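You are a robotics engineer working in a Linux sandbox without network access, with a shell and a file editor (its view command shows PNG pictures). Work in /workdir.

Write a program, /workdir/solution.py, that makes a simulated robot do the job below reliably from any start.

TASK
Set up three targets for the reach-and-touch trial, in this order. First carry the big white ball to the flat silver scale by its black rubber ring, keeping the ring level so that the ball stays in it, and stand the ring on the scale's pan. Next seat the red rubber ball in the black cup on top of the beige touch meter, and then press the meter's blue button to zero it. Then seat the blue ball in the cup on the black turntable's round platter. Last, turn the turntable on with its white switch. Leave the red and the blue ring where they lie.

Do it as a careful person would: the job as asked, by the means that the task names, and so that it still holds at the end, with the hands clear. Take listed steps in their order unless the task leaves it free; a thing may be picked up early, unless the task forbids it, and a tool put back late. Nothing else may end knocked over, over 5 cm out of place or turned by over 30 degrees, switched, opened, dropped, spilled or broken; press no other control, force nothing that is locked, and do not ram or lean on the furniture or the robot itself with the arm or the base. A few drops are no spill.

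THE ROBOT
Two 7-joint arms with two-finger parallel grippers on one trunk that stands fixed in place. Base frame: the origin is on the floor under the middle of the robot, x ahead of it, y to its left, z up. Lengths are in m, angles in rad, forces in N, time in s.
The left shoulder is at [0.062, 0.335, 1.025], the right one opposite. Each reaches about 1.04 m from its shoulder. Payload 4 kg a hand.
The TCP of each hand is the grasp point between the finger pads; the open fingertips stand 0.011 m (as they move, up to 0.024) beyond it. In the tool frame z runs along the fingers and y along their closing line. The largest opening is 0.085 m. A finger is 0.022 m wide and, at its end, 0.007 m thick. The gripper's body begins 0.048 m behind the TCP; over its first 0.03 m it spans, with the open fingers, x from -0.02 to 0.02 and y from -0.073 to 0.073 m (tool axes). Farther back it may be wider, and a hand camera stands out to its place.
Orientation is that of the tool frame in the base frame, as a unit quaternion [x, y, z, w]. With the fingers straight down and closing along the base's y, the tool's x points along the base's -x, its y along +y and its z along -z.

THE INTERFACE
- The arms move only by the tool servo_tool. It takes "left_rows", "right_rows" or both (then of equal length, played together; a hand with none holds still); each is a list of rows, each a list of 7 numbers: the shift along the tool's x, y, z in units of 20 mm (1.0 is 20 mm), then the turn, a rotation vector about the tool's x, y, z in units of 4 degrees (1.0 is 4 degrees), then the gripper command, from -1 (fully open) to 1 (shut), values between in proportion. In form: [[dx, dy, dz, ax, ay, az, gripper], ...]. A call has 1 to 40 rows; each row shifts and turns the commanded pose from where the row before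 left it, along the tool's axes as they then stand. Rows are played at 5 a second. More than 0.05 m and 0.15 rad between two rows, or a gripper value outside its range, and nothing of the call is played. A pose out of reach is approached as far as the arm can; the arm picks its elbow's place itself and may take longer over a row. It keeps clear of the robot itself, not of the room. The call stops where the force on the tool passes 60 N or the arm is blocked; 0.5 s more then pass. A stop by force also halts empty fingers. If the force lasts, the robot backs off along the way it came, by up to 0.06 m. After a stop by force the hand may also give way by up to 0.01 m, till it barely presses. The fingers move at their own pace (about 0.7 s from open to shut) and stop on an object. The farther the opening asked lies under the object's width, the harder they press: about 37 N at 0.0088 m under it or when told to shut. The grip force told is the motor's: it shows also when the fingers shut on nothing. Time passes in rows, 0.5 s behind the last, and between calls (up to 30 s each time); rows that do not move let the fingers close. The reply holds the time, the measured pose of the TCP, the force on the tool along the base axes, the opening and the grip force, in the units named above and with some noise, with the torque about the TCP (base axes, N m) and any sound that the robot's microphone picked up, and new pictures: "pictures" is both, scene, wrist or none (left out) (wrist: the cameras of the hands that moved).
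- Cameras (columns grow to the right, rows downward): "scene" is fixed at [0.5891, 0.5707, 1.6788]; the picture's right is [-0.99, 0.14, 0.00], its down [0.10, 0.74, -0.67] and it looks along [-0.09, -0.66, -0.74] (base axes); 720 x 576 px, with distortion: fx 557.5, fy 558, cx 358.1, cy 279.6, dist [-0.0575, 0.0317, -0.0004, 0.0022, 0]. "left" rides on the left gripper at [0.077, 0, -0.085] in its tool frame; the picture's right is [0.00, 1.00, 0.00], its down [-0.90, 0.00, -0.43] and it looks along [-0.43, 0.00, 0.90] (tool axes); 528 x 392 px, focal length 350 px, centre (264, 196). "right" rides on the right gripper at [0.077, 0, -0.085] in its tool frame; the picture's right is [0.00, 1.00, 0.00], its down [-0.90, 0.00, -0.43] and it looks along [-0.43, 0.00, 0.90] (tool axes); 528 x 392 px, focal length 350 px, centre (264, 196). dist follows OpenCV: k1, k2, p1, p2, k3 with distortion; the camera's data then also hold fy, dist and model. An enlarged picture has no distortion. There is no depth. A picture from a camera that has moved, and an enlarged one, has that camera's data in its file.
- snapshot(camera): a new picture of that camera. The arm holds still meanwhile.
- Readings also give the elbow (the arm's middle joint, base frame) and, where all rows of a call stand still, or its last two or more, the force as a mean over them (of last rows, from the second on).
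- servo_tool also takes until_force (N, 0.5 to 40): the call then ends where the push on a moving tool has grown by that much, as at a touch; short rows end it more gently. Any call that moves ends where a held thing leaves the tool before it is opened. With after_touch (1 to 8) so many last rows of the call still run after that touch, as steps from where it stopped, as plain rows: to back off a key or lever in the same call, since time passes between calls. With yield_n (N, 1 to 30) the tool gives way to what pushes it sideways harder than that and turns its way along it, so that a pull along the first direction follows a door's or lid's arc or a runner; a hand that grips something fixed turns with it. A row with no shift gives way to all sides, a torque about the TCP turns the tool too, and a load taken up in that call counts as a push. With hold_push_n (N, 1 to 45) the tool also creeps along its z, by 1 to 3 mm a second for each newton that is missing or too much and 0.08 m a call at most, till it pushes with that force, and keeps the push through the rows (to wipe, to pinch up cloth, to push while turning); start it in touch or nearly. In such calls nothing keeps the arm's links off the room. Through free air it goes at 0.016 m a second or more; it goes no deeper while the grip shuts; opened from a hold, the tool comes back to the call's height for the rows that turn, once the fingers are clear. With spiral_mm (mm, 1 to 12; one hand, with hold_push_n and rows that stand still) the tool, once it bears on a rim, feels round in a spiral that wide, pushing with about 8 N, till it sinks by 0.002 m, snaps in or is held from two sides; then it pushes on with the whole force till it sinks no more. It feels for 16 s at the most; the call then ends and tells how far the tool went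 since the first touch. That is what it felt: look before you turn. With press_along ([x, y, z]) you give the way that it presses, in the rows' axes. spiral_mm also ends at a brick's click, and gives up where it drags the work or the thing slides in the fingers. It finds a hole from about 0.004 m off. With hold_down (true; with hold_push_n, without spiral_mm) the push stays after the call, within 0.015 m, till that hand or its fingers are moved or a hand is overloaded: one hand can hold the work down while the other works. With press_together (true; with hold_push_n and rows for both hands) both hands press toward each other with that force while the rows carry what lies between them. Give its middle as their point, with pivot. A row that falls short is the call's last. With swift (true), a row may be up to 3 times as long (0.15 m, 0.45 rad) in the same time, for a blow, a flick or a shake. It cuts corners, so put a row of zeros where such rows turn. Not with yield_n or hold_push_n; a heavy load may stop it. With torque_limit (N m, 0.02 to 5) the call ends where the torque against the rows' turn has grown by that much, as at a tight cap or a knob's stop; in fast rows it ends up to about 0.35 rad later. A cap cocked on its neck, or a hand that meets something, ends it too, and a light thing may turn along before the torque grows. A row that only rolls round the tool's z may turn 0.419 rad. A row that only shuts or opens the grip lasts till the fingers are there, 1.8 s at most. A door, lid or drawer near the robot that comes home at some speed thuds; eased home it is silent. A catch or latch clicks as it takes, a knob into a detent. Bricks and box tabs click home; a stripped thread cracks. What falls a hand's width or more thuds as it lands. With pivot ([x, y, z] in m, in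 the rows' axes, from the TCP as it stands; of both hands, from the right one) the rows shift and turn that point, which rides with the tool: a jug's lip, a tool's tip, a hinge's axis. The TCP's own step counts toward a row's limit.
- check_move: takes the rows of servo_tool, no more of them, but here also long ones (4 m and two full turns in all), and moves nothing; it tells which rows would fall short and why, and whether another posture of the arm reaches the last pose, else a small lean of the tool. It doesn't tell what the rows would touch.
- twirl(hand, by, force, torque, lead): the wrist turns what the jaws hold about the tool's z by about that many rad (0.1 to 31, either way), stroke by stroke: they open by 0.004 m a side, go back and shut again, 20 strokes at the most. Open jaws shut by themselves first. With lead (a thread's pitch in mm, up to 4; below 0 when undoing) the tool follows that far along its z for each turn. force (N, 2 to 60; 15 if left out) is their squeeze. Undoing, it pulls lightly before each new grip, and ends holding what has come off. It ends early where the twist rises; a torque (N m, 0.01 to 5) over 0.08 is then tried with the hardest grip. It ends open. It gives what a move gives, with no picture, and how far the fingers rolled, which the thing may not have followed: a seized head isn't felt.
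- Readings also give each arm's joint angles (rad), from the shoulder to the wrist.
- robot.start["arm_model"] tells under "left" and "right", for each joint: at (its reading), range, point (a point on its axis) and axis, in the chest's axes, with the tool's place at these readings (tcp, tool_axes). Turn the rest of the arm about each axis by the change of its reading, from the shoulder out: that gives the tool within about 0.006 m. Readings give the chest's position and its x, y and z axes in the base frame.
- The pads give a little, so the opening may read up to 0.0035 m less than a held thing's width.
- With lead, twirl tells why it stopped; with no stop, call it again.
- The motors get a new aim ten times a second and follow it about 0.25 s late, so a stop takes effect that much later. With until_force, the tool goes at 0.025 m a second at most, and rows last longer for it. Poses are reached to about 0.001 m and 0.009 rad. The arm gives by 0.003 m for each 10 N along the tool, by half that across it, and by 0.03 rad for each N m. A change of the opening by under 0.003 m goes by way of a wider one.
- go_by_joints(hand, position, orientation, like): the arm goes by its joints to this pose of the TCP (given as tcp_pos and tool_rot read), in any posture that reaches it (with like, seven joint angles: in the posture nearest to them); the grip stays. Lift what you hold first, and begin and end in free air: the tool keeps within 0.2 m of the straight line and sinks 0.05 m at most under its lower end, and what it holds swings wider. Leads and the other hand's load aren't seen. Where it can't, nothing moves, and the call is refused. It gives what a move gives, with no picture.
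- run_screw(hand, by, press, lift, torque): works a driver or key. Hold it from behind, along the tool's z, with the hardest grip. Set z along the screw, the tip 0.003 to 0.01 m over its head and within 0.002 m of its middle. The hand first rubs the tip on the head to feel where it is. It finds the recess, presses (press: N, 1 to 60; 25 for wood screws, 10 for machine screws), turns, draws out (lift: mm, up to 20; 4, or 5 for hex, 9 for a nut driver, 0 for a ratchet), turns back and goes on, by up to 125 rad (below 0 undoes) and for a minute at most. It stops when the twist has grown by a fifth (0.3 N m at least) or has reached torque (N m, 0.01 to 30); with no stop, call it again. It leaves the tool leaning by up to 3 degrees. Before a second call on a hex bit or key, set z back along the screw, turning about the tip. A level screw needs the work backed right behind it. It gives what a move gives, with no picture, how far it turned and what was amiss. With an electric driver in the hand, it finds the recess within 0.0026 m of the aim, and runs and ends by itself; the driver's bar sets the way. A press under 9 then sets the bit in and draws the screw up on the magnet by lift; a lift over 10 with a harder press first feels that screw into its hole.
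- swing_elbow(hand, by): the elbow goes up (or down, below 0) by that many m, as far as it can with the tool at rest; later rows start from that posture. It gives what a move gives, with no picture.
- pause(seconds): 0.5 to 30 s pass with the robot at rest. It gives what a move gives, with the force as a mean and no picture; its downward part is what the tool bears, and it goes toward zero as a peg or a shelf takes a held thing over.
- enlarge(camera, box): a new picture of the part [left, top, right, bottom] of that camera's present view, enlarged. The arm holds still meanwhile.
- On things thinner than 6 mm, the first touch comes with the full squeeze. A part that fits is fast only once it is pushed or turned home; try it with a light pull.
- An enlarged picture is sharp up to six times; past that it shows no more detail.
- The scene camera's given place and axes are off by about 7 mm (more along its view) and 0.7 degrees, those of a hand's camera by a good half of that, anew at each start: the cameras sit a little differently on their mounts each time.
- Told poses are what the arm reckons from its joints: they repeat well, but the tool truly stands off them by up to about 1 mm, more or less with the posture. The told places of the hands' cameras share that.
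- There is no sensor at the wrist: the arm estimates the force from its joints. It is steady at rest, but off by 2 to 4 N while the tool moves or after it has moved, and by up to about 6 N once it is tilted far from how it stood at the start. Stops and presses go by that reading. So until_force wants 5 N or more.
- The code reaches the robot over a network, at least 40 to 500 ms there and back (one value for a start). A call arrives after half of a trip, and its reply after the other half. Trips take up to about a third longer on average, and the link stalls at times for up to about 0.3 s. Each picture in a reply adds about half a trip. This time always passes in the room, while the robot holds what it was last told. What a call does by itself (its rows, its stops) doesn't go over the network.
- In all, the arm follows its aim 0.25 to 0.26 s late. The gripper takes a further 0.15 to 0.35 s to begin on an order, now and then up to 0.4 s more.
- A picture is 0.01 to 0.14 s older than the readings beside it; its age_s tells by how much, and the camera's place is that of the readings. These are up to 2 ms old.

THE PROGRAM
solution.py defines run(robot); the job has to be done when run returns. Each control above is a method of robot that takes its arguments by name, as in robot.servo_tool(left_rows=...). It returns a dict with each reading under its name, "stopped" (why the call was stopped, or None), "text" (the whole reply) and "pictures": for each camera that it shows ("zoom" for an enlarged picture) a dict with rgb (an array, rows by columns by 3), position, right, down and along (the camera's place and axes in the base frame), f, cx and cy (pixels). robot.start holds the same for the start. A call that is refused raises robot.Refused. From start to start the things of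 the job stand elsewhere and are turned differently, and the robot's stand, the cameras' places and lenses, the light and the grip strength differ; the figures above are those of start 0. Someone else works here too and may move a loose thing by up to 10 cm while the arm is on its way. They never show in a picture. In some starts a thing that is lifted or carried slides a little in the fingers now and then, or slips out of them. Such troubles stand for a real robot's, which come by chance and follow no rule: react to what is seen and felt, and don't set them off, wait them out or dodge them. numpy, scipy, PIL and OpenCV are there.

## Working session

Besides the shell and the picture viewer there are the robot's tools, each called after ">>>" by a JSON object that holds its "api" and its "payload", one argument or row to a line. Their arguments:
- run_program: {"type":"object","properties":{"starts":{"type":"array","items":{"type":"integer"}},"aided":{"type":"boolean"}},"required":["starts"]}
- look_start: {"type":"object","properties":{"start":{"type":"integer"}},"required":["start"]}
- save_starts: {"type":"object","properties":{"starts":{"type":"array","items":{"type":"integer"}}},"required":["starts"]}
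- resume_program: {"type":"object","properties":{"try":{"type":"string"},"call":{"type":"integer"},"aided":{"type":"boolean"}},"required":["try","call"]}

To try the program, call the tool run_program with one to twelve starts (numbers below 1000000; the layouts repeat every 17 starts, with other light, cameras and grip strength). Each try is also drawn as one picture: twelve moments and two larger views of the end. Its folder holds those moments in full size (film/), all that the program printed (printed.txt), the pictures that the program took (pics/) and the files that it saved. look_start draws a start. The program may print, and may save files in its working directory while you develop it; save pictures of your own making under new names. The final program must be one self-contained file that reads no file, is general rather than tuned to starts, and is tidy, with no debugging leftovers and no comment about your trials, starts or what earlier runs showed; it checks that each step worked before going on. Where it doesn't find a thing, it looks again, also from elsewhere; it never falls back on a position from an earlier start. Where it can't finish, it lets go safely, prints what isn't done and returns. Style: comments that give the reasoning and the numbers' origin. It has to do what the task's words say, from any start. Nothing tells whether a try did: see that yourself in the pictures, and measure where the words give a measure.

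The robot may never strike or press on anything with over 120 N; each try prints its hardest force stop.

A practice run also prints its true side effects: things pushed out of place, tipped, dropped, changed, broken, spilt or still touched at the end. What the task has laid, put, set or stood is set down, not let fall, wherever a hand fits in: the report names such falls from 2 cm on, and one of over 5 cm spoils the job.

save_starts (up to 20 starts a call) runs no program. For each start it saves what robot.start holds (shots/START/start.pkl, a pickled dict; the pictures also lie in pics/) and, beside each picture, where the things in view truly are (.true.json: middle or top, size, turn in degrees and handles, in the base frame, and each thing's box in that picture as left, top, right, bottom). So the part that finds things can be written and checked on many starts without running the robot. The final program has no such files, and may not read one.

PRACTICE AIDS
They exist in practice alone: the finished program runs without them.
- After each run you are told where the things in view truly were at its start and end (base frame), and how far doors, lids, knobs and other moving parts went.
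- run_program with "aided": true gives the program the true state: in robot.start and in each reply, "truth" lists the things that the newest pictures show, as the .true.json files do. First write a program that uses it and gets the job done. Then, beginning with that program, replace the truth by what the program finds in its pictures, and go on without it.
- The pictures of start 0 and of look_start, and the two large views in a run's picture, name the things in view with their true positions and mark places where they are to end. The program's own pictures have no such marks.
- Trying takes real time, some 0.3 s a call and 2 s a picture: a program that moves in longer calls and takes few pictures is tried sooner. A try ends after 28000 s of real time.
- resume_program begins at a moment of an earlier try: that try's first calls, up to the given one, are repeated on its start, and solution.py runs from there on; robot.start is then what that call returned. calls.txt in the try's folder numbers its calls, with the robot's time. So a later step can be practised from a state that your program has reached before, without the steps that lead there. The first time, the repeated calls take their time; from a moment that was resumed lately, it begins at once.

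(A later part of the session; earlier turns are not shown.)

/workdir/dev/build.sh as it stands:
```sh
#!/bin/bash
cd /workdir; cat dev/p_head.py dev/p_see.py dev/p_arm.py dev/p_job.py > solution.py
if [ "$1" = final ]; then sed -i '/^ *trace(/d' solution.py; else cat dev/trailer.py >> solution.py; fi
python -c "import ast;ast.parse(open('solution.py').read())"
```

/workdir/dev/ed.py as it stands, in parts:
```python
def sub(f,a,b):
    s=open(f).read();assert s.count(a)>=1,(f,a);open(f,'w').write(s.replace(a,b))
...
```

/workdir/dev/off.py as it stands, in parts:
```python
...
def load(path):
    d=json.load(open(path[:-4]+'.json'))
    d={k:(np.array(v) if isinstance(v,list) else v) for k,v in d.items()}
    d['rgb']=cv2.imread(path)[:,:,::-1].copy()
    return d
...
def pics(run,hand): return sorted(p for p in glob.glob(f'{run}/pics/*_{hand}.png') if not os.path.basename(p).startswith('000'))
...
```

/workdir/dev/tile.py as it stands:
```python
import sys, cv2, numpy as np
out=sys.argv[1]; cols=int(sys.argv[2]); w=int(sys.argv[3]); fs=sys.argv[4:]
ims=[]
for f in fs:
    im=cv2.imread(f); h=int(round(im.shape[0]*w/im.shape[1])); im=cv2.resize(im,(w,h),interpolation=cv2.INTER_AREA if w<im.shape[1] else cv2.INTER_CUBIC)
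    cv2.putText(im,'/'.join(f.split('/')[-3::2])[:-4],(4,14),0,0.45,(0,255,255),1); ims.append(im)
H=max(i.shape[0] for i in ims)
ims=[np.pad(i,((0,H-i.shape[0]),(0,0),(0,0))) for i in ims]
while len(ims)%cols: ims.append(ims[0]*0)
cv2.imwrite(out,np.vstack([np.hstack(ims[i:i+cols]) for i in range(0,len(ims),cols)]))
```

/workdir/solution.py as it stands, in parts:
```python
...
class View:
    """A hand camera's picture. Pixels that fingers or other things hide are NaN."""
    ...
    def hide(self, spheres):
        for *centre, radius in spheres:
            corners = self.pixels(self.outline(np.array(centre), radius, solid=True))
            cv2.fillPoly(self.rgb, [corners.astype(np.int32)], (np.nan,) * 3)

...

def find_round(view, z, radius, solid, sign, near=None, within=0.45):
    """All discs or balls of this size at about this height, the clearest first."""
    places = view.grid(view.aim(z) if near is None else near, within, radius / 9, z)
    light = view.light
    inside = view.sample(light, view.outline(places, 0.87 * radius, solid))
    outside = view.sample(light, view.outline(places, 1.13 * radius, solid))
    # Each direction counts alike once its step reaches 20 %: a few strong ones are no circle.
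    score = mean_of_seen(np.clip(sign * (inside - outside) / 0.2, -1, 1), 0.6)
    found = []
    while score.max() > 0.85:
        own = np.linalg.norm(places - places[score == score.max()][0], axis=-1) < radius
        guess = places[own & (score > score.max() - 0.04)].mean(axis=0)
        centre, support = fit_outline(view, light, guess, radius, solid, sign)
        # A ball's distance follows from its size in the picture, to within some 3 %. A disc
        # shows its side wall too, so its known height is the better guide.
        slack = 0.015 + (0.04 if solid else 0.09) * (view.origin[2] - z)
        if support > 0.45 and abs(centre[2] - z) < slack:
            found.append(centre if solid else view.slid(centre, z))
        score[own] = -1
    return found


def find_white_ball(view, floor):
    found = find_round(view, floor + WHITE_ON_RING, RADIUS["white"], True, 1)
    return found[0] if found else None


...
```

```bash
cd /workdir; sed 's/ q\[.*//' runs/016_start123/log.txt | cut -c1-170 | sed -n 30,190p
```

```text
  23 servo l t52.2 p[0.4496, 0.1593, 1.0897] w0.0852 g0.1 F[0.2, 0.4, -1.5]
  24 go_by l t57.6 p[0.3849, 0.0089, 1.1562] w0.0852 g0.1 F[1.0, 0.9, -1.9]
  25 snapshot left
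SCALE 0.85 [ 0.4704 -0.1419  0.868 ] 0
ROOM 0.002777777777777778 [ 0.48   -0.1599  0.8847] 65.0 0.46283847623589824
ROOM 0.0 [ 0.6969 -0.3362  0.8667] 54.99999999999999 1
  26 servo r t63.8 p[0.6862, -0.2957, 1.0889] w0.0852 g0.0 F[0.8, -0.3, -0.5]
  27 go_by r t71.7 p[0.6658, -0.3806, 1.09] w0.0852 g0.1 F[1.8, 1.4, -3.6]
  28 snapshot right
CAL [ 0.7082 -0.3196  0.9022] [-0.001   0.0023 -0.0012 -0.0018 -0.0009 -0.    ] 0.4
  29 servo r t73.9 p[0.6667, -0.3787, 0.9369] w0.0852 g0.0 F[1.7, 1.8, -3.2]
  30 snapshot right
CAL [ 0.7081 -0.3195  0.9022] [-0.001   0.0024 -0.0008 -0.0016 -0.001   0.0001] 0.6
  31 servo r t77.6 p[0.6744, -0.3681, 0.8708] w0.0852 g0.0 F[2.1, 2.6, -3.4]
  32 servo r t80.8 p[0.6746, -0.3684, 0.8651] w0.0852 g0.1 F[1.1, 1.5, -2.7]
     > stopped in row 12 (right hand): the force on the tool changed by as much as was asked; the commanded pose now lies on the row's line, as far along as the tool g
LEVEL 0.00039298925318764603
  33 servo r t81.6 p[0.6743, -0.3672, 0.8687] w0.0852 g0.0 F[0.9, 0.7, -3.7]
  34 snapshot right
CAL [ 0.7081 -0.3195  0.9022] [-0.001   0.0026 -0.0007 -0.001  -0.0012  0.0001] 0.6
  35 servo r t84.2 p[0.6965, -0.336, 0.8676] w0.0852 g0.1 F[1.3, 1.3, -3.1]
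  36 servo r t86.1 p[0.6966, -0.3364, 0.8678] w0.0736 g10.9 F[0.7, 1.2, 0.1]
      truth white ball [ 0.71  -0.32   0.902] -> [ 0.712 -0.315  0.905]
RING 0.006 [-0.0001 -0.0006  0.0007] 0.0736 10.9
CARRY z 0.9297070107468124
  37 servo r t88.2 p[0.6968, -0.3368, 0.9185] w0.0701 g0.1 F[0.9, 3.4, -3.2]
     > stopped in row 7 (right hand): the held thing left the tool; the commanded pose is now the measured one
      truth white ball [ 0.712 -0.315  0.905] -> [ 0.73  -0.292  0.914]
Trying to stand the white ball's ring on the scale: the right hand was stopped: stopped in row 7 (right hand): the held thing left the tool; the commanded pose is now the
  38 servo r t89.3 p[0.6967, -0.337, 0.918] w0.0848 g0.2 F[0.9, 3.6, -4.3]
  39 servo r t90.9 p[0.6726, -0.3697, 0.9378] w0.0848 g0.1 F[0.4, 2.8, -3.7]
  40 servo r t92.7 p[0.6732, -0.37, 1.0903] w0.0848 g0.0 F[1.2, 1.3, -3.1]
  41 go_by l t97.4 p[0.5499, 0.4501, 1.1507] w0.0852 g0.0 F[0.1, -0.4, -1.7]
  42 go_by r t102.5 p[0.664, -0.337, 1.0901] w0.0848 g0.1 F[1.5, -0.2, -0.3]
  43 servo r t103.5 p[0.6634, -0.3363, 1.0532] w0.0848 g0.0 F[1.3, 0.1, -1.1]
  44 snapshot right
  45 servo r t104.7 p[0.6634, -0.3357, 1.0906] w0.0848 g0.0 F[3.0, -0.9, -1.2]
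  46 go_by r t107.2 p[0.6671, -0.3509, 1.09] w0.0848 g0.1 F[-0.2, 0.7, -0.9]
  47 servo r t108.2 p[0.6661, -0.3504, 1.0547] w0.0848 g0.1 F[1.2, 2.0, -0.3]
  48 snapshot right
  49 servo r t109.5 p[0.6665, -0.3503, 1.0896] w0.0848 g0.1 F[0.6, 0.9, -1.9]
  50 go_by r t112.0 p[0.6636, -0.3366, 1.0902] w0.0848 g0.0 F[0.7, 0.6, -1.8]
  51 servo r t112.7 p[0.6637, -0.3366, 1.0717] w0.0848 g0.1 F[0.7, 0.9, -1.2]
  52 snapshot right
  53 servo r t113.9 p[0.6644, -0.3372, 1.0902] w0.0848 g0.1 F[0.7, -0.2, -0.5]
  54 go_by r t115.7 p[0.6945, -0.2938, 1.0903] w0.0848 g0.0 F[0.4, 0.9, -0.8]
  55 servo r t117.2 p[0.6954, -0.2912, 1.0825] w0.0848 g0.1 F[0.7, 0.3, -0.8]
  56 snapshot right
  57 servo r t119.7 p[0.7036, -0.2683, 1.0243] w0.0848 g0.0 F[0.5, -1.0, 0.5]
  58 snapshot right
CAL [ 0.7278 -0.2916  0.9023] [-0.0008  0.0019  0.0097 -0.0016 -0.0003  0.    ] 1.7
  59 go_by l t123.3 p[0.4561, 0.039, 1.1559] w0.0852 g0.0 F[1.7, 1.3, -0.7]
  60 snapshot left
SCALE 0.87 [ 0.4704 -0.1419  0.868 ] 0
ROOM 0.002777777777777778 [ 0.48   -0.1599  0.8847] 65.0 0.4628384762359052
ROOM 0.0 [ 0.7164 -0.3078  0.8667] 54.99999999999999 1
  61 servo r t130.3 p[0.7035, -0.2679, 1.0893] w0.0848 g0.1 F[1.2, -1.3, -0.3]
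  62 go_by r t138.0 p[0.6853, -0.3525, 1.0905] w0.0848 g0.1 F[1.2, 1.7, -3.6]
  63 snapshot right
CAL [ 0.7266 -0.2878  0.9045] [-0.0021  0.0043  0.0058 -0.0033 -0.0066 -0.0001] 16.8
  64 servo r t140.2 p[0.6842, -0.3472, 0.9354] w0.0848 g0.0 F[1.1, 2.8, -2.5]
  65 snapshot right
CAL [ 0.7266 -0.287   0.9049] [-0.003   0.0062  0.0071  0.003  -0.0057 -0.0012] 19.5
  66 servo r t143.7 p[0.6933, -0.335, 0.8717] w0.0848 g0.1 F[1.4, 2.3, -3.1]
  67 servo r t146.9 p[0.6932, -0.3355, 0.865] w0.0848 g0.1 F[0.6, 1.8, -2.2]
     > stopped in row 12 (right hand): the force on the tool changed by as much as was asked; the commanded pose now lies on the row's line, as far along as the tool g
LEVEL 0.00029298925318765705
  68 servo r t147.7 p[0.6927, -0.3355, 0.8688] w0.0848 g0.0 F[0.8, 2.2, -3.1]
  69 snapshot right
CAL [ 0.7267 -0.2869  0.905 ] [-0.0034  0.0064  0.0077  0.0036 -0.0043 -0.002 ] 20.2
  70 servo r t149.7 p[0.7154, -0.3026, 0.866] w0.0848 g0.0 F[1.2, 2.3, -2.8]
  71 servo r t150.5 p[0.7153, -0.3041, 0.8675] w0.0848 g0.1 F[0.8, 2.7, -2.9]
  72 servo r t151.3 p[0.7154, -0.3025, 0.8676] w0.0848 g0.0 F[1.6, 1.8, -2.5]
  73 servo r t152.4 p[0.7155, -0.3041, 0.8688] w0.0712 g4.4 F[1.0, -0.1, -1.0]
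RING 0.006 [ 0.0002 -0.001   0.0018] 0.0712 4.4
  74 servo r t153.8 p[0.7155, -0.3026, 0.8674] w0.0848 g0.0 F[0.9, 1.9, -2.5]
  75 servo r t154.6 p[0.7168, -0.3009, 0.8671] w0.0848 g0.3 F[1.4, 2.1, -3.6]
  76 servo r t155.7 p[0.7165, -0.3014, 0.8681] w0.0712 g3.9 F[-0.5, 1.2, -0.9]
RING 0.003 [-0.0005 -0.0007  0.0011] 0.0712 3.9
  77 servo r t156.9 p[0.7166, -0.3004, 0.8671] w0.0852 g0.1 F[1.5, 1.6, -3.1]
  78 servo r t157.7 p[0.7186, -0.2984, 0.8671] w0.0852 g0.0 F[1.2, 1.9, -3.0]
  79 servo r t159.0 p[0.7188, -0.299, 0.8676] w0.0716 g3.0 F[0.9, 1.1, -1.9]
RING 0.0 [ 0.     -0.0008  0.0006] 0.0716 3.0
  80 servo r t160.4 p[0.7191, -0.2984, 0.867] w0.0852 g0.1 F[0.5, 3.1, -3.0]
  81 servo r t161.2 p[0.7205, -0.2961, 0.8669] w0.0852 g0.0 F[-0.2, 2.3, -2.9]
  82 servo r t162.3 p[0.7203, -0.2965, 0.8676] w0.072 g5.7 F[0.1, 1.1, -1.8]
RING -0.003 [-0.0002 -0.0007  0.0006] 0.072 5.7
  83 servo r t163.5 p[0.7204, -0.2961, 0.8668] w0.0852 g0.1 F[0.6, 2.1, -3.6]
Trying to stand the white ball's ring on the scale: the fingers get no hold on the ring
  84 servo r t164.2 p[0.7204, -0.2962, 0.8669] w0.0852 g0.1 F[0.9, 2.3, -3.6]
  85 servo r t165.8 p[0.6972, -0.3294, 0.8872] w0.0852 g0.0 F[1.7, 2.6, -3.3]
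  86 servo r t167.8 p[0.697, -0.3283, 1.0898] w0.0852 g0.0 F[0.7, 3.6, -4.0]
  87 go_by l t171.2 p[0.55, 0.4502, 1.1504] w0.0852 g0.2 F[1.2, 0.3, -1.2]
  88 go_by r t176.3 p[0.6876, -0.2979, 1.09] w0.0852 g0.2 F[1.3, -0.2, -1.0]
  89 servo r t177.3 p[0.6878, -0.2975, 1.0539] w0.0852 g0.1 F[1.1, 1.0, -0.7]
  90 snapshot right
  91 servo r t178.5 p[0.6874, -0.2977, 1.0904] w0.0852 g0.0 F[0.2, 0.5, -1.1]
  92 go_by r t180.9 p[0.6919, -0.3118, 1.0897] w0.0852 g0.0 F[0.8, -0.2, -1.9]
  93 servo r t181.9 p[0.6902, -0.3114, 1.0548] w0.0852 g0.0 F[0.1, 0.4, -0.6]
  94 snapshot right
  95 servo r t183.1 p[0.6902, -0.3116, 1.0893] w0.0852 g0.1 F[0.0, 0.1, -1.8]
  96 go_by r t185.5 p[0.6877, -0.2979, 1.0907] w0.0852 g0.0 F[1.2, -0.3, -1.0]
  97 servo r t186.2 p[0.6871, -0.2985, 1.0746] w0.0852 g0.0 F[0.1, 0.6, -0.1]
  98 snapshot right
  99 servo r t188.7 p[0.7025, -0.2582, 1.0156] w0.0852 g0.0 F[-0.4, -0.3, -0.5]
  100 snapshot right
CAL [ 0.7281 -0.2862  0.9023] [-0.0006  0.0021  0.0098 -0.0017 -0.     -0.    ] 1.7
  101 go_by l t193.4 p[0.3828, 0.0088, 1.1561] w0.0852 g0.0 F[2.3, 1.7, -1.3]
  102 snapshot left
SCALE 0.87 [ 0.4724 -0.1439  0.868 ] 0
ROOM 0.001388888888888889 [ 0.4805 -0.1611  0.8847] 59.99999999999999 0.3769757827910025
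ROOM 0.0 [ 0.7167 -0.3025  0.8667] 54.99999999999999 1
  103 servo r t200.1 p[0.7017, -0.2582, 1.0899] w0.0852 g0.0 F[0.1, -0.5, -0.8]
  104 go_by r t207.8 p[0.6856, -0.3468, 1.09] w0.0852 g0.0 F[1.6, 2.9, -3.7]
  105 snapshot right
CAL [ 0.727  -0.2827  0.9042] [-0.0019  0.0044  0.0059 -0.0038 -0.0059  0.0027] 14.2
  106 servo r t210.1 p[0.6853, -0.3425, 0.9367] w0.0852 g0.1 F[1.3, 2.2, -2.7]
  107 snapshot right
CAL [ 0.727  -0.2817  0.9047] [-0.0029  0.0065  0.007   0.0036 -0.0051  0.0014] 17.5
  108 servo r t213.6 p[0.693, -0.3307, 0.8712] w0.0852 g0.0 F[0.7, 3.2, -2.7]
  109 servo r t216.7 p[0.6933, -0.3311, 0.8649] w0.0852 g0.0 F[0.6, 1.5, -1.7]
     > stopped in row 12 (right hand): the force on the tool changed by as much as was asked; the commanded pose now lies on the row's line, as far along as the tool g
LEVEL 0.00019298925318766806
  110 servo r t217.5 p[0.6933, -0.3294, 0.8687] w0.0852 g0.0 F[1.5, 2.3, -4.3]
  111 snapshot right
CAL [ 0.7271 -0.2816  0.9048] [-0.0035  0.0067  0.0076  0.0045 -0.0032  0.0004] 18.5
  112 servo r t219.3 p[0.7153, -0.2983, 0.8671] w0.0852 g0.1 F[0.0, 2.5, -3.5]
  113 servo r t220.7 p[0.7152, -0.2985, 0.8683] w0.072 g5.2 F[0.4, 1.6, -1.2]
RING 0.006 [-0.0005 -0.0006  0.0014] 0.072 5.2
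  114 servo r t221.8 p[0.7153, -0.2985, 0.8669] w0.0852 g0.0 F[1.8, 2.7, -3.0]
  115 servo r t222.6 p[0.7175, -0.2949, 0.8669] w0.0852 g0.0 F[1.2, 2.3, -3.5]
  116 servo r t223.8 p[0.7174, -0.2957, 0.8674] w0.0716 g3.4 F[0.3, 1.1, -1.9]
RING 0.003 [-0.     -0.0003  0.0005] 0.0716 3.4
  117 servo r t224.9 p[0.7171, -0.2953, 0.8671] w0.0852 g0.0 F[0.6, 3.7, -3.1]
  118 servo r t225.7 p[0.7196, -0.2932, 0.8671] w0.0852 g0.0 F[1.4, 2.8, -2.8]
  119 servo r t227.1 p[0.7195, -0.2935, 0.8676] w0.0716 g4.3 F[1.0, 1.7, -1.5]
RING 0.0 [ 0.0003 -0.0005  0.0007] 0.0716 4.3
  120 servo r t228.2 p[0.7197, -0.2923, 0.8665] w0.0852 g0.0 F[1.6, 3.5, -1.9]
  121 servo r t229.1 p[0.7207, -0.2912, 0.8676] w0.0852 g0.1 F[1.3, 2.5, -3.1]
  122 servo r t229.9 p[0.7205, -0.2899, 0.8665] w0.0852 g0.0 F[1.7, 2.4, -3.7]
  123 servo r t230.7 p[0.7214, -0.2907, 0.8668] w0.0852 g0.1 F[1.5, 2.9, -4.2]
  124 servo r t231.8 p[0.7214, -0.2917, 0.8679] w0.0716 g3.8 F[0.4, 1.5, -2.2]
RING -0.003 [ 0.0005 -0.0012  0.001 ] 0.0716 3.8
  125 servo r t233.0 p[0.7213, -0.2903, 0.867] w0.0852 g0.2 F[0.4, 2.7, -4.4]
Trying to stand the white ball's ring on the scale: the fingers get no hold on the ring
  126 servo r t233.7 p[0.7214, -0.2904, 0.8671] w0.0852 g0.1 F[0.3, 2.6, -4.6]
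  127 servo r t235.3 p[0.6978, -0.3244, 0.887] w0.0852 g0.1 F[1.0, 2.6, -3.0]
  128 servo r t237.3 p[0.698, -0.3252, 1.0899] w0.0852 g0.1 F[0.7, 1.6, -4.2]
  129 go_by l t241.8 p[0.5496, 0.4498, 1.1498] w0.0852 g0.2 F[0.3, 0.0, -1.3]
  130 go_by r t246.8 p[0.6884, -0.292, 1.0901] w0.0852 g0.0 F[0.2, -1.4, -1.4]
  131 servo r t247.8 p[0.6885, -0.2932, 1.0539] w0.0852 g0.0 F[1.3, -0.3, -0.1]
  132 snapshot right
  133 servo r t249.0 p[0.688, -0.2925, 1.0903] w0.0852 g0.0 F[0.7, 0.2, -1.9]
  134 go_by r t251.4 p[0.6923, -0.3061, 1.0898] w0.0852 g0.0 F[1.0, 0.1, -1.0]
  135 servo r t252.3 p[0.6927, -0.3062, 1.0544] w0.0852 g0.1 F[0.4, 1.5, 1.0]
  136 snapshot right
  137 servo r t253.6 p[0.6921, -0.3059, 1.0906] w0.0852 g0.0 F[0.3, 0.6, -1.6]
  138 go_by r t256.0 p[0.6884, -0.2923, 1.0904] w0.0852 g0.0 F[0.8, 0.7, -1.6]
  139 servo r t256.9 p[0.6886, -0.2927, 1.0743] w0.0852 g0.1 F[-0.4, 1.0, -1.7]
  140 snapshot right
  141 servo r t259.5 p[0.7016, -0.2528, 1.0156] w0.0852 g0.1 F[0.3, -0.3, 0.2]
```

View /workdir/runs/016_start123/film.png

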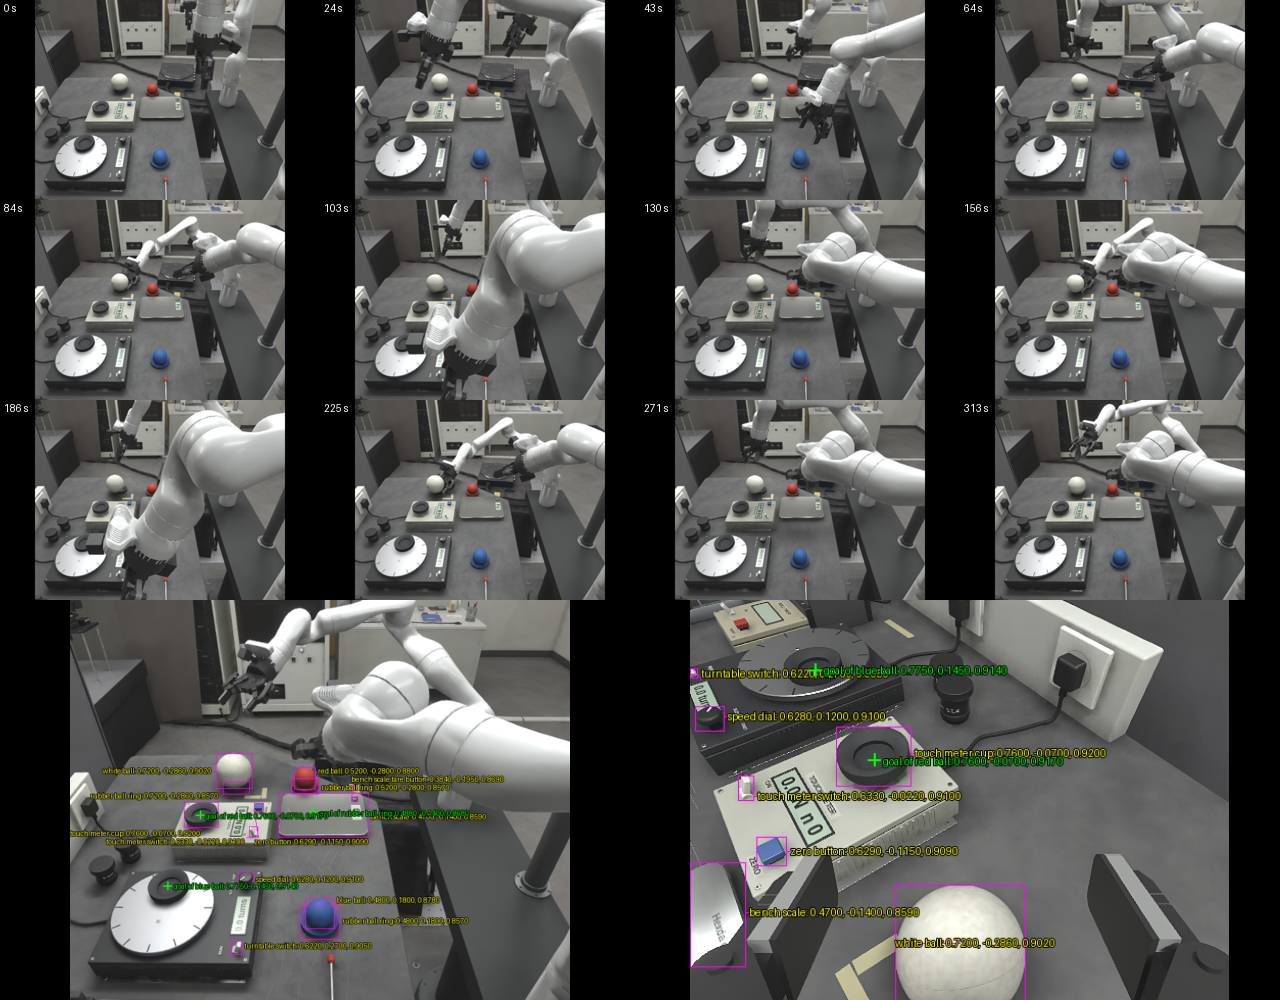

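```bash
cd /workdir && sed 's/ q\[.*//' runs/016_start123/log.txt | cut -c1-170 | sed -n 190,260p; ls runs/016_start123/pics | head -80
```

```text
  141 servo r t259.5 p[0.7016, -0.2528, 1.0156] w0.0852 g0.1 F[0.3, -0.3, 0.2]
  142 snapshot right
CAL [ 0.7279 -0.2799  0.9023] [-0.0009  0.0022  0.0096 -0.0018 -0.0002 -0.0001] 1.7
  143 go_by l t263.1 p[0.4586, 0.0369, 1.1561] w0.0852 g0.1 F[0.5, 0.4, 0.3]
  144 snapshot left
SCALE 0.87 [ 0.4704 -0.1419  0.868 ] 0
ROOM 0.002777777777777778 [ 0.48   -0.1599  0.8847] 65.0 0.4628384762359187
ROOM 0.0 [ 0.7166 -0.2961  0.8667] 54.99999999999999 1
  145 servo r t270.8 p[0.7009, -0.2526, 1.0897] w0.0852 g0.0 F[-0.3, 0.1, 0.2]
  146 go_by r t278.4 p[0.6852, -0.3401, 1.0902] w0.0852 g0.1 F[1.2, 1.6, -3.6]
  147 snapshot right
CAL [ 0.7267 -0.2765  0.9042] [-0.002   0.0044  0.006  -0.0041 -0.0058  0.0024] 13.4
  148 servo r t280.9 p[0.6851, -0.3369, 0.9357] w0.0852 g0.0 F[0.1, 1.9, -3.9]
  149 snapshot right
CAL [ 0.7268 -0.2755  0.9046] [-0.0033  0.0064  0.0072  0.0028 -0.0042  0.0005] 16.7
  150 servo r t284.4 p[0.6931, -0.3241, 0.8716] w0.0852 g0.0 F[-1.0, 4.2, -3.1]
  151 servo r t287.4 p[0.693, -0.324, 0.865] w0.0852 g1.2 F[-0.5, 2.4, 3.4]
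LEVEL 0.0
  152 servo r t288.2 p[0.693, -0.3241, 0.8651] w0.0852 g0.2 F[0.7, 2.7, -1.1]
  153 servo r t289.0 p[0.6928, -0.3231, 0.8679] w0.0852 g0.1 F[0.4, 1.9, -3.9]
  154 snapshot right
CAL [ 0.7269 -0.2754  0.9047] [-0.0037  0.0067  0.0076  0.0041 -0.0031 -0.0001] 17.4
  155 servo r t290.9 p[0.7161, -0.292, 0.8669] w0.0852 g0.0 F[2.1, 2.0, -3.5]
  156 servo r t291.6 p[0.715, -0.2909, 0.8668] w0.0852 g0.0 F[2.4, 2.5, -3.8]
  157 servo r t292.4 p[0.7162, -0.2921, 0.8671] w0.0852 g0.0 F[2.3, 2.2, -2.6]
  158 servo r t293.6 p[0.716, -0.293, 0.8682] w0.0716 g3.2 F[0.8, 1.8, -0.6]
      truth white ball [ 0.729 -0.279  0.914] -> [ 0.723 -0.283  0.913]
RING 0.006 [ 0.0005 -0.0013  0.0015] 0.0716 3.2
  159 servo r t294.8 p[0.7158, -0.2922, 0.8662] w0.0852 g0.1 F[1.1, 2.1, -3.4]
  160 servo r t295.5 p[0.7168, -0.2893, 0.8673] w0.0852 g0.0 F[0.5, 2.2, -2.7]
      truth white ball [ 0.722 -0.285  0.913] -> [ 0.724 -0.282  0.913]
  161 servo r t296.3 p[0.7179, -0.2887, 0.8665] w0.0852 g0.1 F[0.3, 2.5, -3.4]
  162 servo r t297.1 p[0.7167, -0.2895, 0.8669] w0.0852 g0.0 F[1.2, 2.1, -2.8]
  163 servo r t298.4 p[0.7167, -0.2901, 0.8681] w0.0716 g4.3 F[0.3, 2.8, -0.4]
RING 0.003 [-0.0005 -0.0009  0.0014] 0.0716 4.3
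  164 servo r t299.6 p[0.7168, -0.2891, 0.8671] w0.0852 g0.1 F[1.7, 3.1, -3.5]
  165 servo r t300.3 p[0.7188, -0.2872, 0.866] w0.0852 g0.0 F[0.8, 3.0, -3.8]
  166 servo r t301.1 p[0.7188, -0.2871, 0.8671] w0.0852 g0.1 F[0.8, 3.1, -4.0]
  167 servo r t302.3 p[0.7193, -0.2875, 0.8679] w0.0716 g4.3 F[1.3, 1.8, -1.0]
      truth white ball [ 0.725 -0.279  0.911] -> [ 0.727 -0.276  0.912]
RING 0.0 [ 0.0004 -0.0007  0.0012] 0.0716 4.3
  168 servo r t303.4 p[0.719, -0.2862, 0.8668] w0.0852 g0.0 F[1.0, 2.7, -3.6]
      truth white ball [ 0.727 -0.276  0.912] -> [ 0.725 -0.278  0.911]
  169 servo r t304.2 p[0.7208, -0.2853, 0.867] w0.0852 g0.0 F[-0.1, 2.0, -3.7]
  170 servo r t305.0 p[0.7207, -0.2844, 0.8672] w0.0852 g0.1 F[1.3, 1.4, -3.3]
  171 servo r t306.3 p[0.7204, -0.2849, 0.8679] w0.0716 g3.9 F[1.3, 0.4, -0.7]
      truth white ball [ 0.727 -0.276  0.911] -> [ 0.729 -0.273  0.912]
RING -0.003 [-0.0002 -0.0006  0.0012] 0.0716 3.9
  172 servo r t307.5 p[0.7204, -0.2839, 0.8658] w0.0852 g0.1 F[1.0, 1.9, -3.5]
      truth white ball [ 0.729 -0.273  0.912] -> [ 0.727 -0.276  0.91 ]
Trying to stand the white ball's ring on the scale: the fingers get no hold on the ring
  173 servo r t308.3 p[0.7205, -0.2841, 0.8661] w0.0852 g0.1 F[1.5, 2.1, -3.6]
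  174 servo r t310.6 p[0.6973, -0.3172, 0.8858] w0.0852 g0.0 F[0.7, 3.3, -3.4]
      truth white ball [ 0.727 -0.276  0.91 ] -> [ 0.72  -0.286  0.902]
  175 servo r t312.5 p[0.6976, -0.3173, 1.09] w0.0852 g0.0 F[0.8, 2.9, -3.3]
Not done: stand the white ball's ring on the scale; seat the red ball on the meter; zero the meter; seat the blue ball on the turntable; switch the turntable on
000_left.json
000_left.png
000_right.json
000_right.png
000_scene.json
000_scene.png
003_left.json
003_left.png
006_right.json
006_right.png
009_right.json
009_right.png
013_right.json
013_right.png
015_right.json
015_right.png
019_left.json
019_left.png
021_left.json
021_left.png
026_right.json
026_right.png
029_right.json
029_right.png
033_left.json
033_left.png
038_right.json
038_right.png
040_right.json
040_right.png
045_right.json
045_right.png
059_right.json
059_right.png
064_right.json
064_right.png
068_right.json
068_right.png
073_right.json
073_right.png
075_right.json
075_right.png
078_left.json
078_left.png
083_right.json
083_right.png
085_right.json
085_right.png
090_right.json
090_right.png
114_right.json
114_right.png
118_right.json
118_right.png
123_right.json
123_right.png
125_right.json
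125_right.png
127_left.json
127_left.png
131_right.json
131_right.png
133_right.json
133_right.png
138_right.json
138_right.png
161_right.json
161_right.png
166_right.json
166_right.png
170_right.json
170_right.png
172_right.json
172_right.png
174_left.json
174_left.png
178_right.json
178_right.png
180_right.json
180_right.png
```

```bash
cd /workdir && P=runs/016_start123/pics; python dev/tile.py /tmp/a.png 3 528 $P/040_right.png $P/045_right.png $P/059_right.png $P/073_right.png $P/078_left.png $P/083_right.png $P/085_right.png $P/090_right.png $P/127_left.png; ls runs/016_start123/film
```

```text
00_0s.png
01_24s.png
02_43s.png
03_64s.png
04_84s.png
05_103s.png
06_130s.png
07_156s.png
08_186s.png
09_225s.png
10_271s.png
11_313s.png
```

View /tmp/a.png

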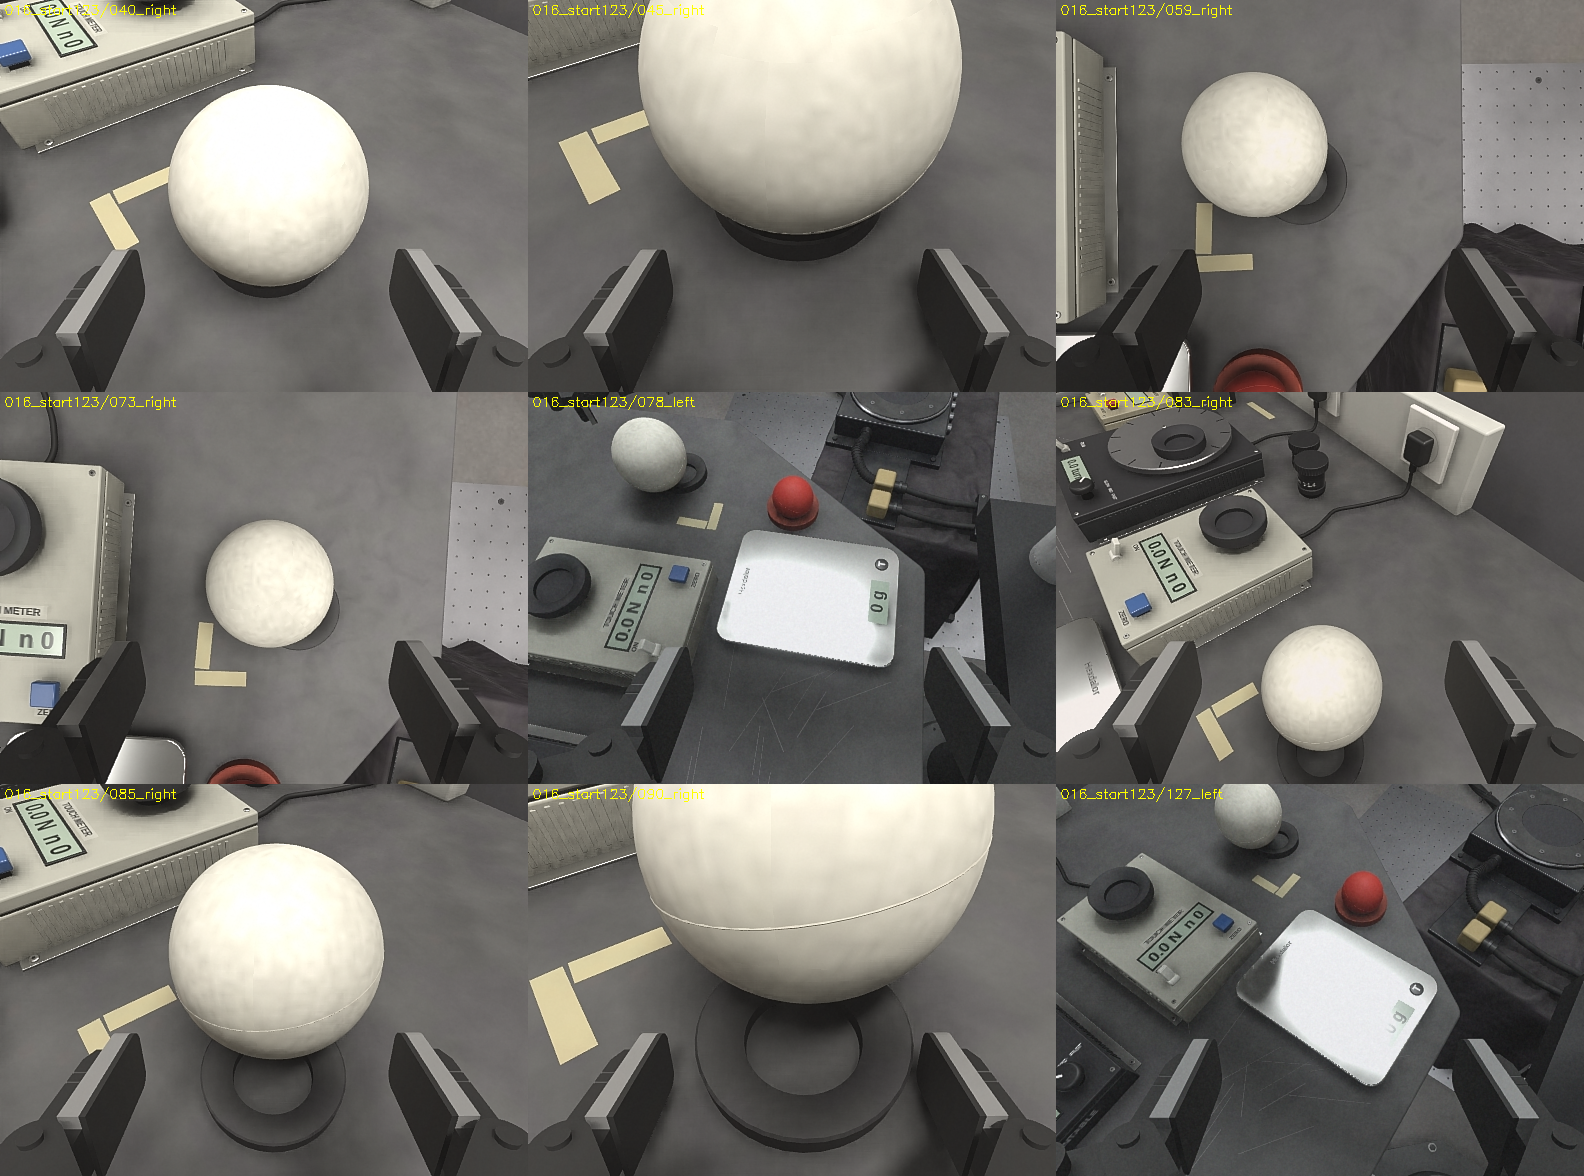

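```bash
cd /workdir && cat dev/ed.py; cat dev/off.py; grep -l -E 'truth (bench scale|touch probe)' runs/*/log.txt; for s in 113 114 115 116 117 118 119 120 121 122 124; do echo "== $s $(grep -E '^(RING|LEVEL)' runs/016_start$s/log.txt | tr '\n' ' ')"; grep -E '^(SCALE|ONPAN|CUP|SEATED|DOWN)' runs/016_start$s/log.txt | awk '{ if ($1=="SCALE") printf "%s ", $2; else if ($1=="ONPAN") printf "| onpan %.2f\n", $2; else if ($1=="CUP") print }' ; done
```

```text
def sub(f,a,b):
    s=open(f).read();assert s.count(a)>=1,(f,a);open(f,'w').write(s.replace(a,b))
def cut(f,a,b,new):
    s=open(f).read();i=s.index(a);j=s.index(b,i);open(f,'w').write(s[:i]+new+s[j:])
J='/workdir/dev/p_job.py';A='/workdir/dev/p_arm.py';S='/workdir/dev/p_see.py';H='/workdir/dev/p_head.py'
"""offline helpers: load saved pictures and the truth"""
import json,glob,os,cv2,numpy as np
np.set_printoptions(precision=4,suppress=True,linewidth=200)
def load(path):
    d=json.load(open(path[:-4]+'.json'))
    d={k:(np.array(v) if isinstance(v,list) else v) for k,v in d.items()}
    d['rgb']=cv2.imread(path)[:,:,::-1].copy()
    return d
_L={}
def layout(s):
    s%=17
    if s in _L: return _L[s]
    T={}
    for c in('scene','left','right'):
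        for t in json.load(open(f'/workdir/shots/{s}/pics/000_{c}.true.json'))['things']:
            T[t['name']]=np.array(t.get('centre',t.get('top')))
    o=T['red ball']-[0.57,-0.28,0.88]
    _L[s]=dict(white=o+[0.76,-0.32,0.902],red=T['red ball'],blue=T['blue ball'],pan=T['bench scale pan'],seat=T['touch meter seat'],cup=T['turntable cup'],
        button=o+[0.679,-0.115,0.913],platter=o+[0.825,0.19,0.906],switch=o+[0.677,0.27,0.895])
    return _L[s]
def start_of(run): return int(run.rstrip('/').split('start')[-1])
def pics(run,hand): return sorted(p for p in glob.glob(f'{run}/pics/*_{hand}.png') if not os.path.basename(p).startswith('000'))
def ortho(pic,z,c,half,cell):
    n=int(2*half/cell);g=(np.arange(n)-n/2+.5)*cell
    P=np.stack([c[0]-g[:,None]+0*g[None],c[1]-g[None]+0*g[:,None],np.full((n,n),z)],-1)-pic['position']
    d=P@pic['along'];u=pic['cx']+pic['f']*(P@pic['right'])/d-.5;v=pic['cy']+pic['f']*(P@pic['down'])/d-.5
    return cv2.remap(pic['rgb'],u.astype('f'),v.astype('f'),cv2.INTER_CUBIC)
== 113 LEVEL -7.010746812309912e-06 RING 0.006 [ 0.0003 -0.0001  0.0001] 0.0748 20.7 
0.52 0.89 0.9 0.73 0.72 0.81 | onpan 0.96
CUP [ 0.7604 -0.0223  0.925 ] [ 0.7597 -0.0199  0.925 ] [-0.0004  0.0006 -0.0013] 0.8333333333333334
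CUP [0.7734 0.1906 0.922 ] [0.7733 0.1954 0.922 ] [0.0009 0.0012 0.0015] 0.8615384615384616
== 114 LEVEL -0.0006070107468123549 RING 0.006 [-0.0004 -0.0001  0.0004] 0.0743 14.5 
0.64 0.52 0.88 0.87 0.66 0.73 0.78 | onpan 0.96
CUP [ 0.8111 -0.0223  0.925 ] [ 0.81  -0.02   0.925] [ 0.0005 -0.0005 -0.0012] 0.8611111111111112
CUP [0.8242 0.1929 0.922 ] [0.8254 0.1941 0.922 ] [-0.0003 -0.0016  0.0002] 0.8548387096774194
== 115 LEVEL 0.00029298925318765705 RING 0.006 [ 0.0005 -0.0004  0.0007] 0.0744 13.6 
0.53 0.87 0.85 0.79 0.78 0.84 | onpan 0.94
CUP [ 0.7576 -0.0234  0.925 ] [ 0.761  -0.0194  0.925 ] [-0.0004 -0.0011 -0.002 ] 0.8448275862068966
CUP [0.774  0.1894 0.922 ] [0.776 0.195 0.922] [ 0.0007 -0.0004 -0.0027] 0.8064516129032258
== 116 LEVEL -0.0004070107468123769 RING 0.006 [ 0.0003 -0.0003 -0.0003] 0.0752 20.3 
0.79 0.83 0.76 0.75 0.83 | onpan 0.94
CUP [ 0.7154 -0.0187  0.925 ] [ 0.7111 -0.0192  0.925 ] [ 0.0005  0.0004 -0.0015] 0.875
CUP [0.7254 0.1873 0.922 ] [0.7255 0.1958 0.922 ] [ 0.0001  0.001  -0.0022] 0.8524590163934426
== 117 LEVEL 0.00029298925318765705 RING 0.006 [ 0.0006 -0.0007  0.0004] 0.0752 13.9 
0.65 0.88 0.85 0.69 0.76 0.82 | onpan 0.92
CUP [ 0.7093 -0.0679  0.925 ] [ 0.7098 -0.0682  0.925 ] [-0.      0.001  -0.0015] 0.8787878787878788
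CUP [0.7236 0.1462 0.922 ] [0.7276 0.1472 0.922 ] [0.0017 0.0025 0.0071] 0.8620689655172413
== 118 LEVEL -0.0009070107468123218 RING 0.006 [-0.0006 -0.0003  0.0008] 0.0736 10.0 
0.65 0.88 0.84 0.69 0.73 0.8 | onpan 0.94
CUP [ 0.7601 -0.0277  0.925 ] [ 0.7622 -0.0221  0.925 ] [-0.0013 -0.0017 -0.0002] 0.875
CUP [0.7752 0.1896 0.922 ] [0.7734 0.1949 0.922 ] [-0.0009  0.0001 -0.0065] 0.8472222222222222
== 119 LEVEL -0.0004070107468123769 RING 0.006 [-0.0002  0.0006 -0.0001] 0.0752 14.9 
0.53 0.72 0.83 0.7 0.75 0.8 | onpan 0.93
CUP [ 0.8053 -0.059   0.925 ] [ 0.8116 -0.0699  0.925 ] [ 0.0003 -0.0006 -0.0016] 0.8412698412698413
CUP [0.8258 0.1442 0.922 ] [0.8263 0.1463 0.922 ] [0.     0.0007 0.0048] 0.8676470588235294
== 120 LEVEL 0.000592989253187624 RING 0.006 [ 0.0004 -0.0002  0.0007] 0.0756 11.2 
0.5 0.9 0.9 0.72 0.74 0.8 | onpan 0.97
CUP [ 0.758  -0.0183  0.925 ] [ 0.7611 -0.0185  0.925 ] [-0.0004  0.0017 -0.0026] 0.8545454545454545
CUP [0.7771 0.1939 0.922 ] [0.7761 0.1973 0.922 ] [0.0007 0.0015 0.0015] 0.8088235294117647
== 121 LEVEL -0.00020701074681228789 RING 0.006 [-0.0001  0.0002  0.    ] 0.0747 19.0 
0.64 0.87 0.84 0.75 0.73 0.82 | onpan 0.97
CUP [ 0.7091 -0.123   0.925 ] [ 0.7099 -0.1203  0.925 ] [-0.0007 -0.0009 -0.0015] 0.8194444444444444
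CUP [0.7282 0.0977 0.922 ] [0.7254 0.0941 0.922 ] [ 0.0002 -0.0001  0.006 ] 0.859375
== 122 LEVEL 0.00039298925318764603 RING 0.006 [-0.0004  0.0002  0.0002] 0.0749 9.1 
0.74 0.87 0.76 0.74 0.83 | onpan 0.97
CUP [ 0.7021 -0.022   0.925 ] [ 0.7104 -0.0194  0.925 ] [-0.0009 -0.0009 -0.0028] 0.8382352941176471
CUP [0.721  0.1926 0.922 ] [0.7252 0.1934 0.922 ] [-0.0008 -0.0019 -0.0021] 0.9264705882352942
== 124 LEVEL -0.0003070107468123879 RING 0.006 [ 0.0005 -0.0001  0.0006] 0.0744 11.9 
0.72 0.9 0.75 0.74 0.82 | onpan 0.82
CUP [ 0.7018 -0.0242  0.925 ] [ 0.7103 -0.0204  0.925 ] [-0.0002 -0.0002 -0.0029] 0.7714285714285715
CUP [0.7275 0.1957 0.922 ] [0.7309 0.1939 0.922 ] [-0.0016  0.0027  0.0092] 0.7592592592592593
```

```bash
cd /workdir && cat > /tmp/e.py <<'EOF'
exec(open('/workdir/dev/ed.py').read())
sub(S,'''def find_round(view, z, radius, solid, sign, near=None, within=0.45):
    """All discs or balls of this size at about this height, the clearest first."""''','''def find_round(view, z, radius, solid, sign, near=None, within=0.45, least=0.6):
    """All discs or balls of this size at about this height, the clearest first.

    `least` is the share of the outline that has to be in view.
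    """''')
sub(S,"-1, 1), 0.6)\n    found","-1, 1), least)\n    found")
EOF
python /tmp/e.py && dev/build.sh && cat > dev/t15.py <<'EOF'
import sys; sys.path[:0]=['/workdir','/workdir/dev']
from off import *
import solution as S, re
def test(run, nums):
    bal=None
    for p in pics(run,'right'):
        pic=load(p)
        if bal is None: bal=np.median(pic['rgb'][:238].reshape(-1,3),axis=0).astype('f')+4
        n=int(os.path.basename(p)[:3])
        if nums and n not in nums: continue
        v=S.View(pic,bal,np.zeros(6))
        b=S.find_white_ball(v,0.85)
        if b is None: print(p,'no ball'); continue
        v.hide([[*b,0.053]])
        slope=np.degrees(np.arcsin(-v.axes[2,2]))
        print(p[-30:],round(slope),b,[ (l,S.find_round(v,0.85,S.RING_RADIUS,False,-1,b,0.2,l)) for l in (0.33,0.45)])
test('runs/016_start123',[26,29,38,40,45,59,64,68,73,75,83,85,90,114,118,131,133])
for s in (113,116,120,122):
    test(f'runs/016_start{s}',list(range(20,50)))
EOF
python dev/t15.py 2>&1 | cut -c1-220
```

```text
16_start123/pics/026_right.png 90 [ 0.7109 -0.3208  0.9009] [(0.33, []), (0.45, [])]
16_start123/pics/029_right.png 90 [ 0.7091 -0.3224  0.9007] [(0.33, []), (0.45, [])]
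16_start123/pics/038_right.png 52 [ 0.7108 -0.3181  0.9038] [(0.33, []), (0.45, [])]
16_start123/pics/040_right.png 51 [ 0.7104 -0.3183  0.9037] [(0.33, [array([ 0.7005, -0.3143,  0.85  ])]), (0.45, [])]
16_start123/pics/045_right.png 51 [ 0.7105 -0.318   0.9036] [(0.33, [array([ 0.7156, -0.3062,  0.85  ])]), (0.45, [])]
16_start123/pics/059_right.png 90 [ 0.7301 -0.2919  0.9123] [(0.33, [array([ 0.7092, -0.3204,  0.85  ])]), (0.45, [array([ 0.7091, -0.3205,  0.85  ])])]
16_start123/pics/064_right.png 90 [ 0.7306 -0.2906  0.9127] [(0.33, [array([ 0.7099, -0.3188,  0.85  ])]), (0.45, [array([ 0.7097, -0.319 ,  0.85  ])])]
16_start123/pics/068_right.png 90 [ 0.7305 -0.2919  0.9126] [(0.33, [array([ 0.7095, -0.3205,  0.85  ])]), (0.45, [array([ 0.7095, -0.3206,  0.85  ])])]
runs/016_start123/pics/073_right.png no ball
16_start123/pics/075_right.png 90 [ 0.7286 -0.2938  0.9127] [(0.33, []), (0.45, [])]
16_start123/pics/083_right.png 51 [ 0.7303 -0.2895  0.9153] [(0.33, []), (0.45, [])]
16_start123/pics/085_right.png 52 [ 0.7301 -0.2894  0.9151] [(0.33, [array([ 0.7184, -0.3138,  0.85  ])]), (0.45, [array([ 0.7184, -0.3138,  0.85  ])])]
16_start123/pics/090_right.png 52 [ 0.7301 -0.2894  0.9151] [(0.33, []), (0.45, [array([ 0.7202, -0.3112,  0.85  ])])]
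16_start123/pics/114_right.png 90 [ 0.7305 -0.2864  0.9124] [(0.33, [array([ 0.7083, -0.3147,  0.85  ])]), (0.45, [])]
16_start123/pics/118_right.png 90 [ 0.7313 -0.2851  0.9131] [(0.33, [array([ 0.7098, -0.3126,  0.85  ])]), (0.45, [])]
16_start123/pics/131_right.png 51 [ 0.7307 -0.2843  0.915 ] [(0.33, [array([ 0.7228, -0.2951,  0.85  ])]), (0.45, [])]
16_start123/pics/133_right.png 51 [ 0.7304 -0.2838  0.915 ] [(0.33, [array([ 0.7114, -0.3077,  0.85  ])]), (0.45, [array([ 0.7114, -0.3077,  0.85  ])])]
16_start113/pics/025_right.png 90 [ 0.7092 -0.2731  0.9075] [(0.33, [array([ 0.5156, -0.2323,  0.85  ])]), (0.45, [array([ 0.5156, -0.2323,  0.85  ])])]
16_start113/pics/028_right.png 90 [ 0.7068 -0.2717  0.9075] [(0.33, []), (0.45, [])]
16_start113/pics/037_right.png 52 [ 0.7091 -0.2747  0.9056] [(0.33, []), (0.45, [])]
16_start113/pics/039_right.png 51 [ 0.7088 -0.2751  0.9055] [(0.33, []), (0.45, [])]
16_start113/pics/044_right.png 52 [ 0.7088 -0.2752  0.9052] [(0.33, []), (0.45, [])]
16_start116/pics/020_right.png 90 [ 0.6623 -0.2696  0.903 ] [(0.33, []), (0.45, [])]
16_start116/pics/025_right.png 90 [ 0.6636 -0.2684  0.9065] [(0.33, []), (0.45, [])]
runs/016_start116/pics/029_right.png no ball
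runs/016_start116/pics/031_right.png no ball
16_start116/pics/043_right.png 90 [ 0.662  -0.2689  0.9053] [(0.33, [array([ 0.4693, -0.2287,  0.85  ])]), (0.45, [array([ 0.4693, -0.2287,  0.85  ])])]
16_start116/pics/045_right.png 90 [ 0.6618 -0.2703  0.9055] [(0.33, []), (0.45, [])]
16_start120/pics/027_right.png 90 [ 0.7081 -0.2682  0.9051] [(0.33, [array([ 0.5154, -0.2277,  0.85  ])]), (0.45, [array([ 0.5154, -0.2277,  0.85  ])])]
16_start120/pics/029_right.png 90 [ 0.7097 -0.2664  0.9044] [(0.33, []), (0.45, [])]
16_start120/pics/039_right.png 51 [ 0.7081 -0.2721  0.9034] [(0.33, []), (0.45, [])]
16_start120/pics/041_right.png 52 [ 0.7075 -0.2719  0.9029] [(0.33, []), (0.45, [])]
16_start120/pics/046_right.png 51 [ 0.7072 -0.2717  0.9025] [(0.33, []), (0.45, [])]
16_start122/pics/024_right.png 90 [ 0.6551 -0.2725  0.8964] [(0.33, [array([ 0.6511, -0.2462,  0.85  ])]), (0.45, [array([ 0.6515, -0.2458,  0.85  ])])]
runs/016_start122/pics/028_right.png no ball
runs/016_start122/pics/030_right.png no ball
16_start122/pics/041_right.png 90 [ 0.6557 -0.274   0.8967] [(0.33, [array([ 0.4678, -0.2353,  0.85  ])]), (0.45, [array([ 0.4678, -0.2353,  0.85  ])])]
16_start122/pics/044_right.png 90 [ 0.6545 -0.2688  0.8961] [(0.33, []), (0.45, [])]
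```

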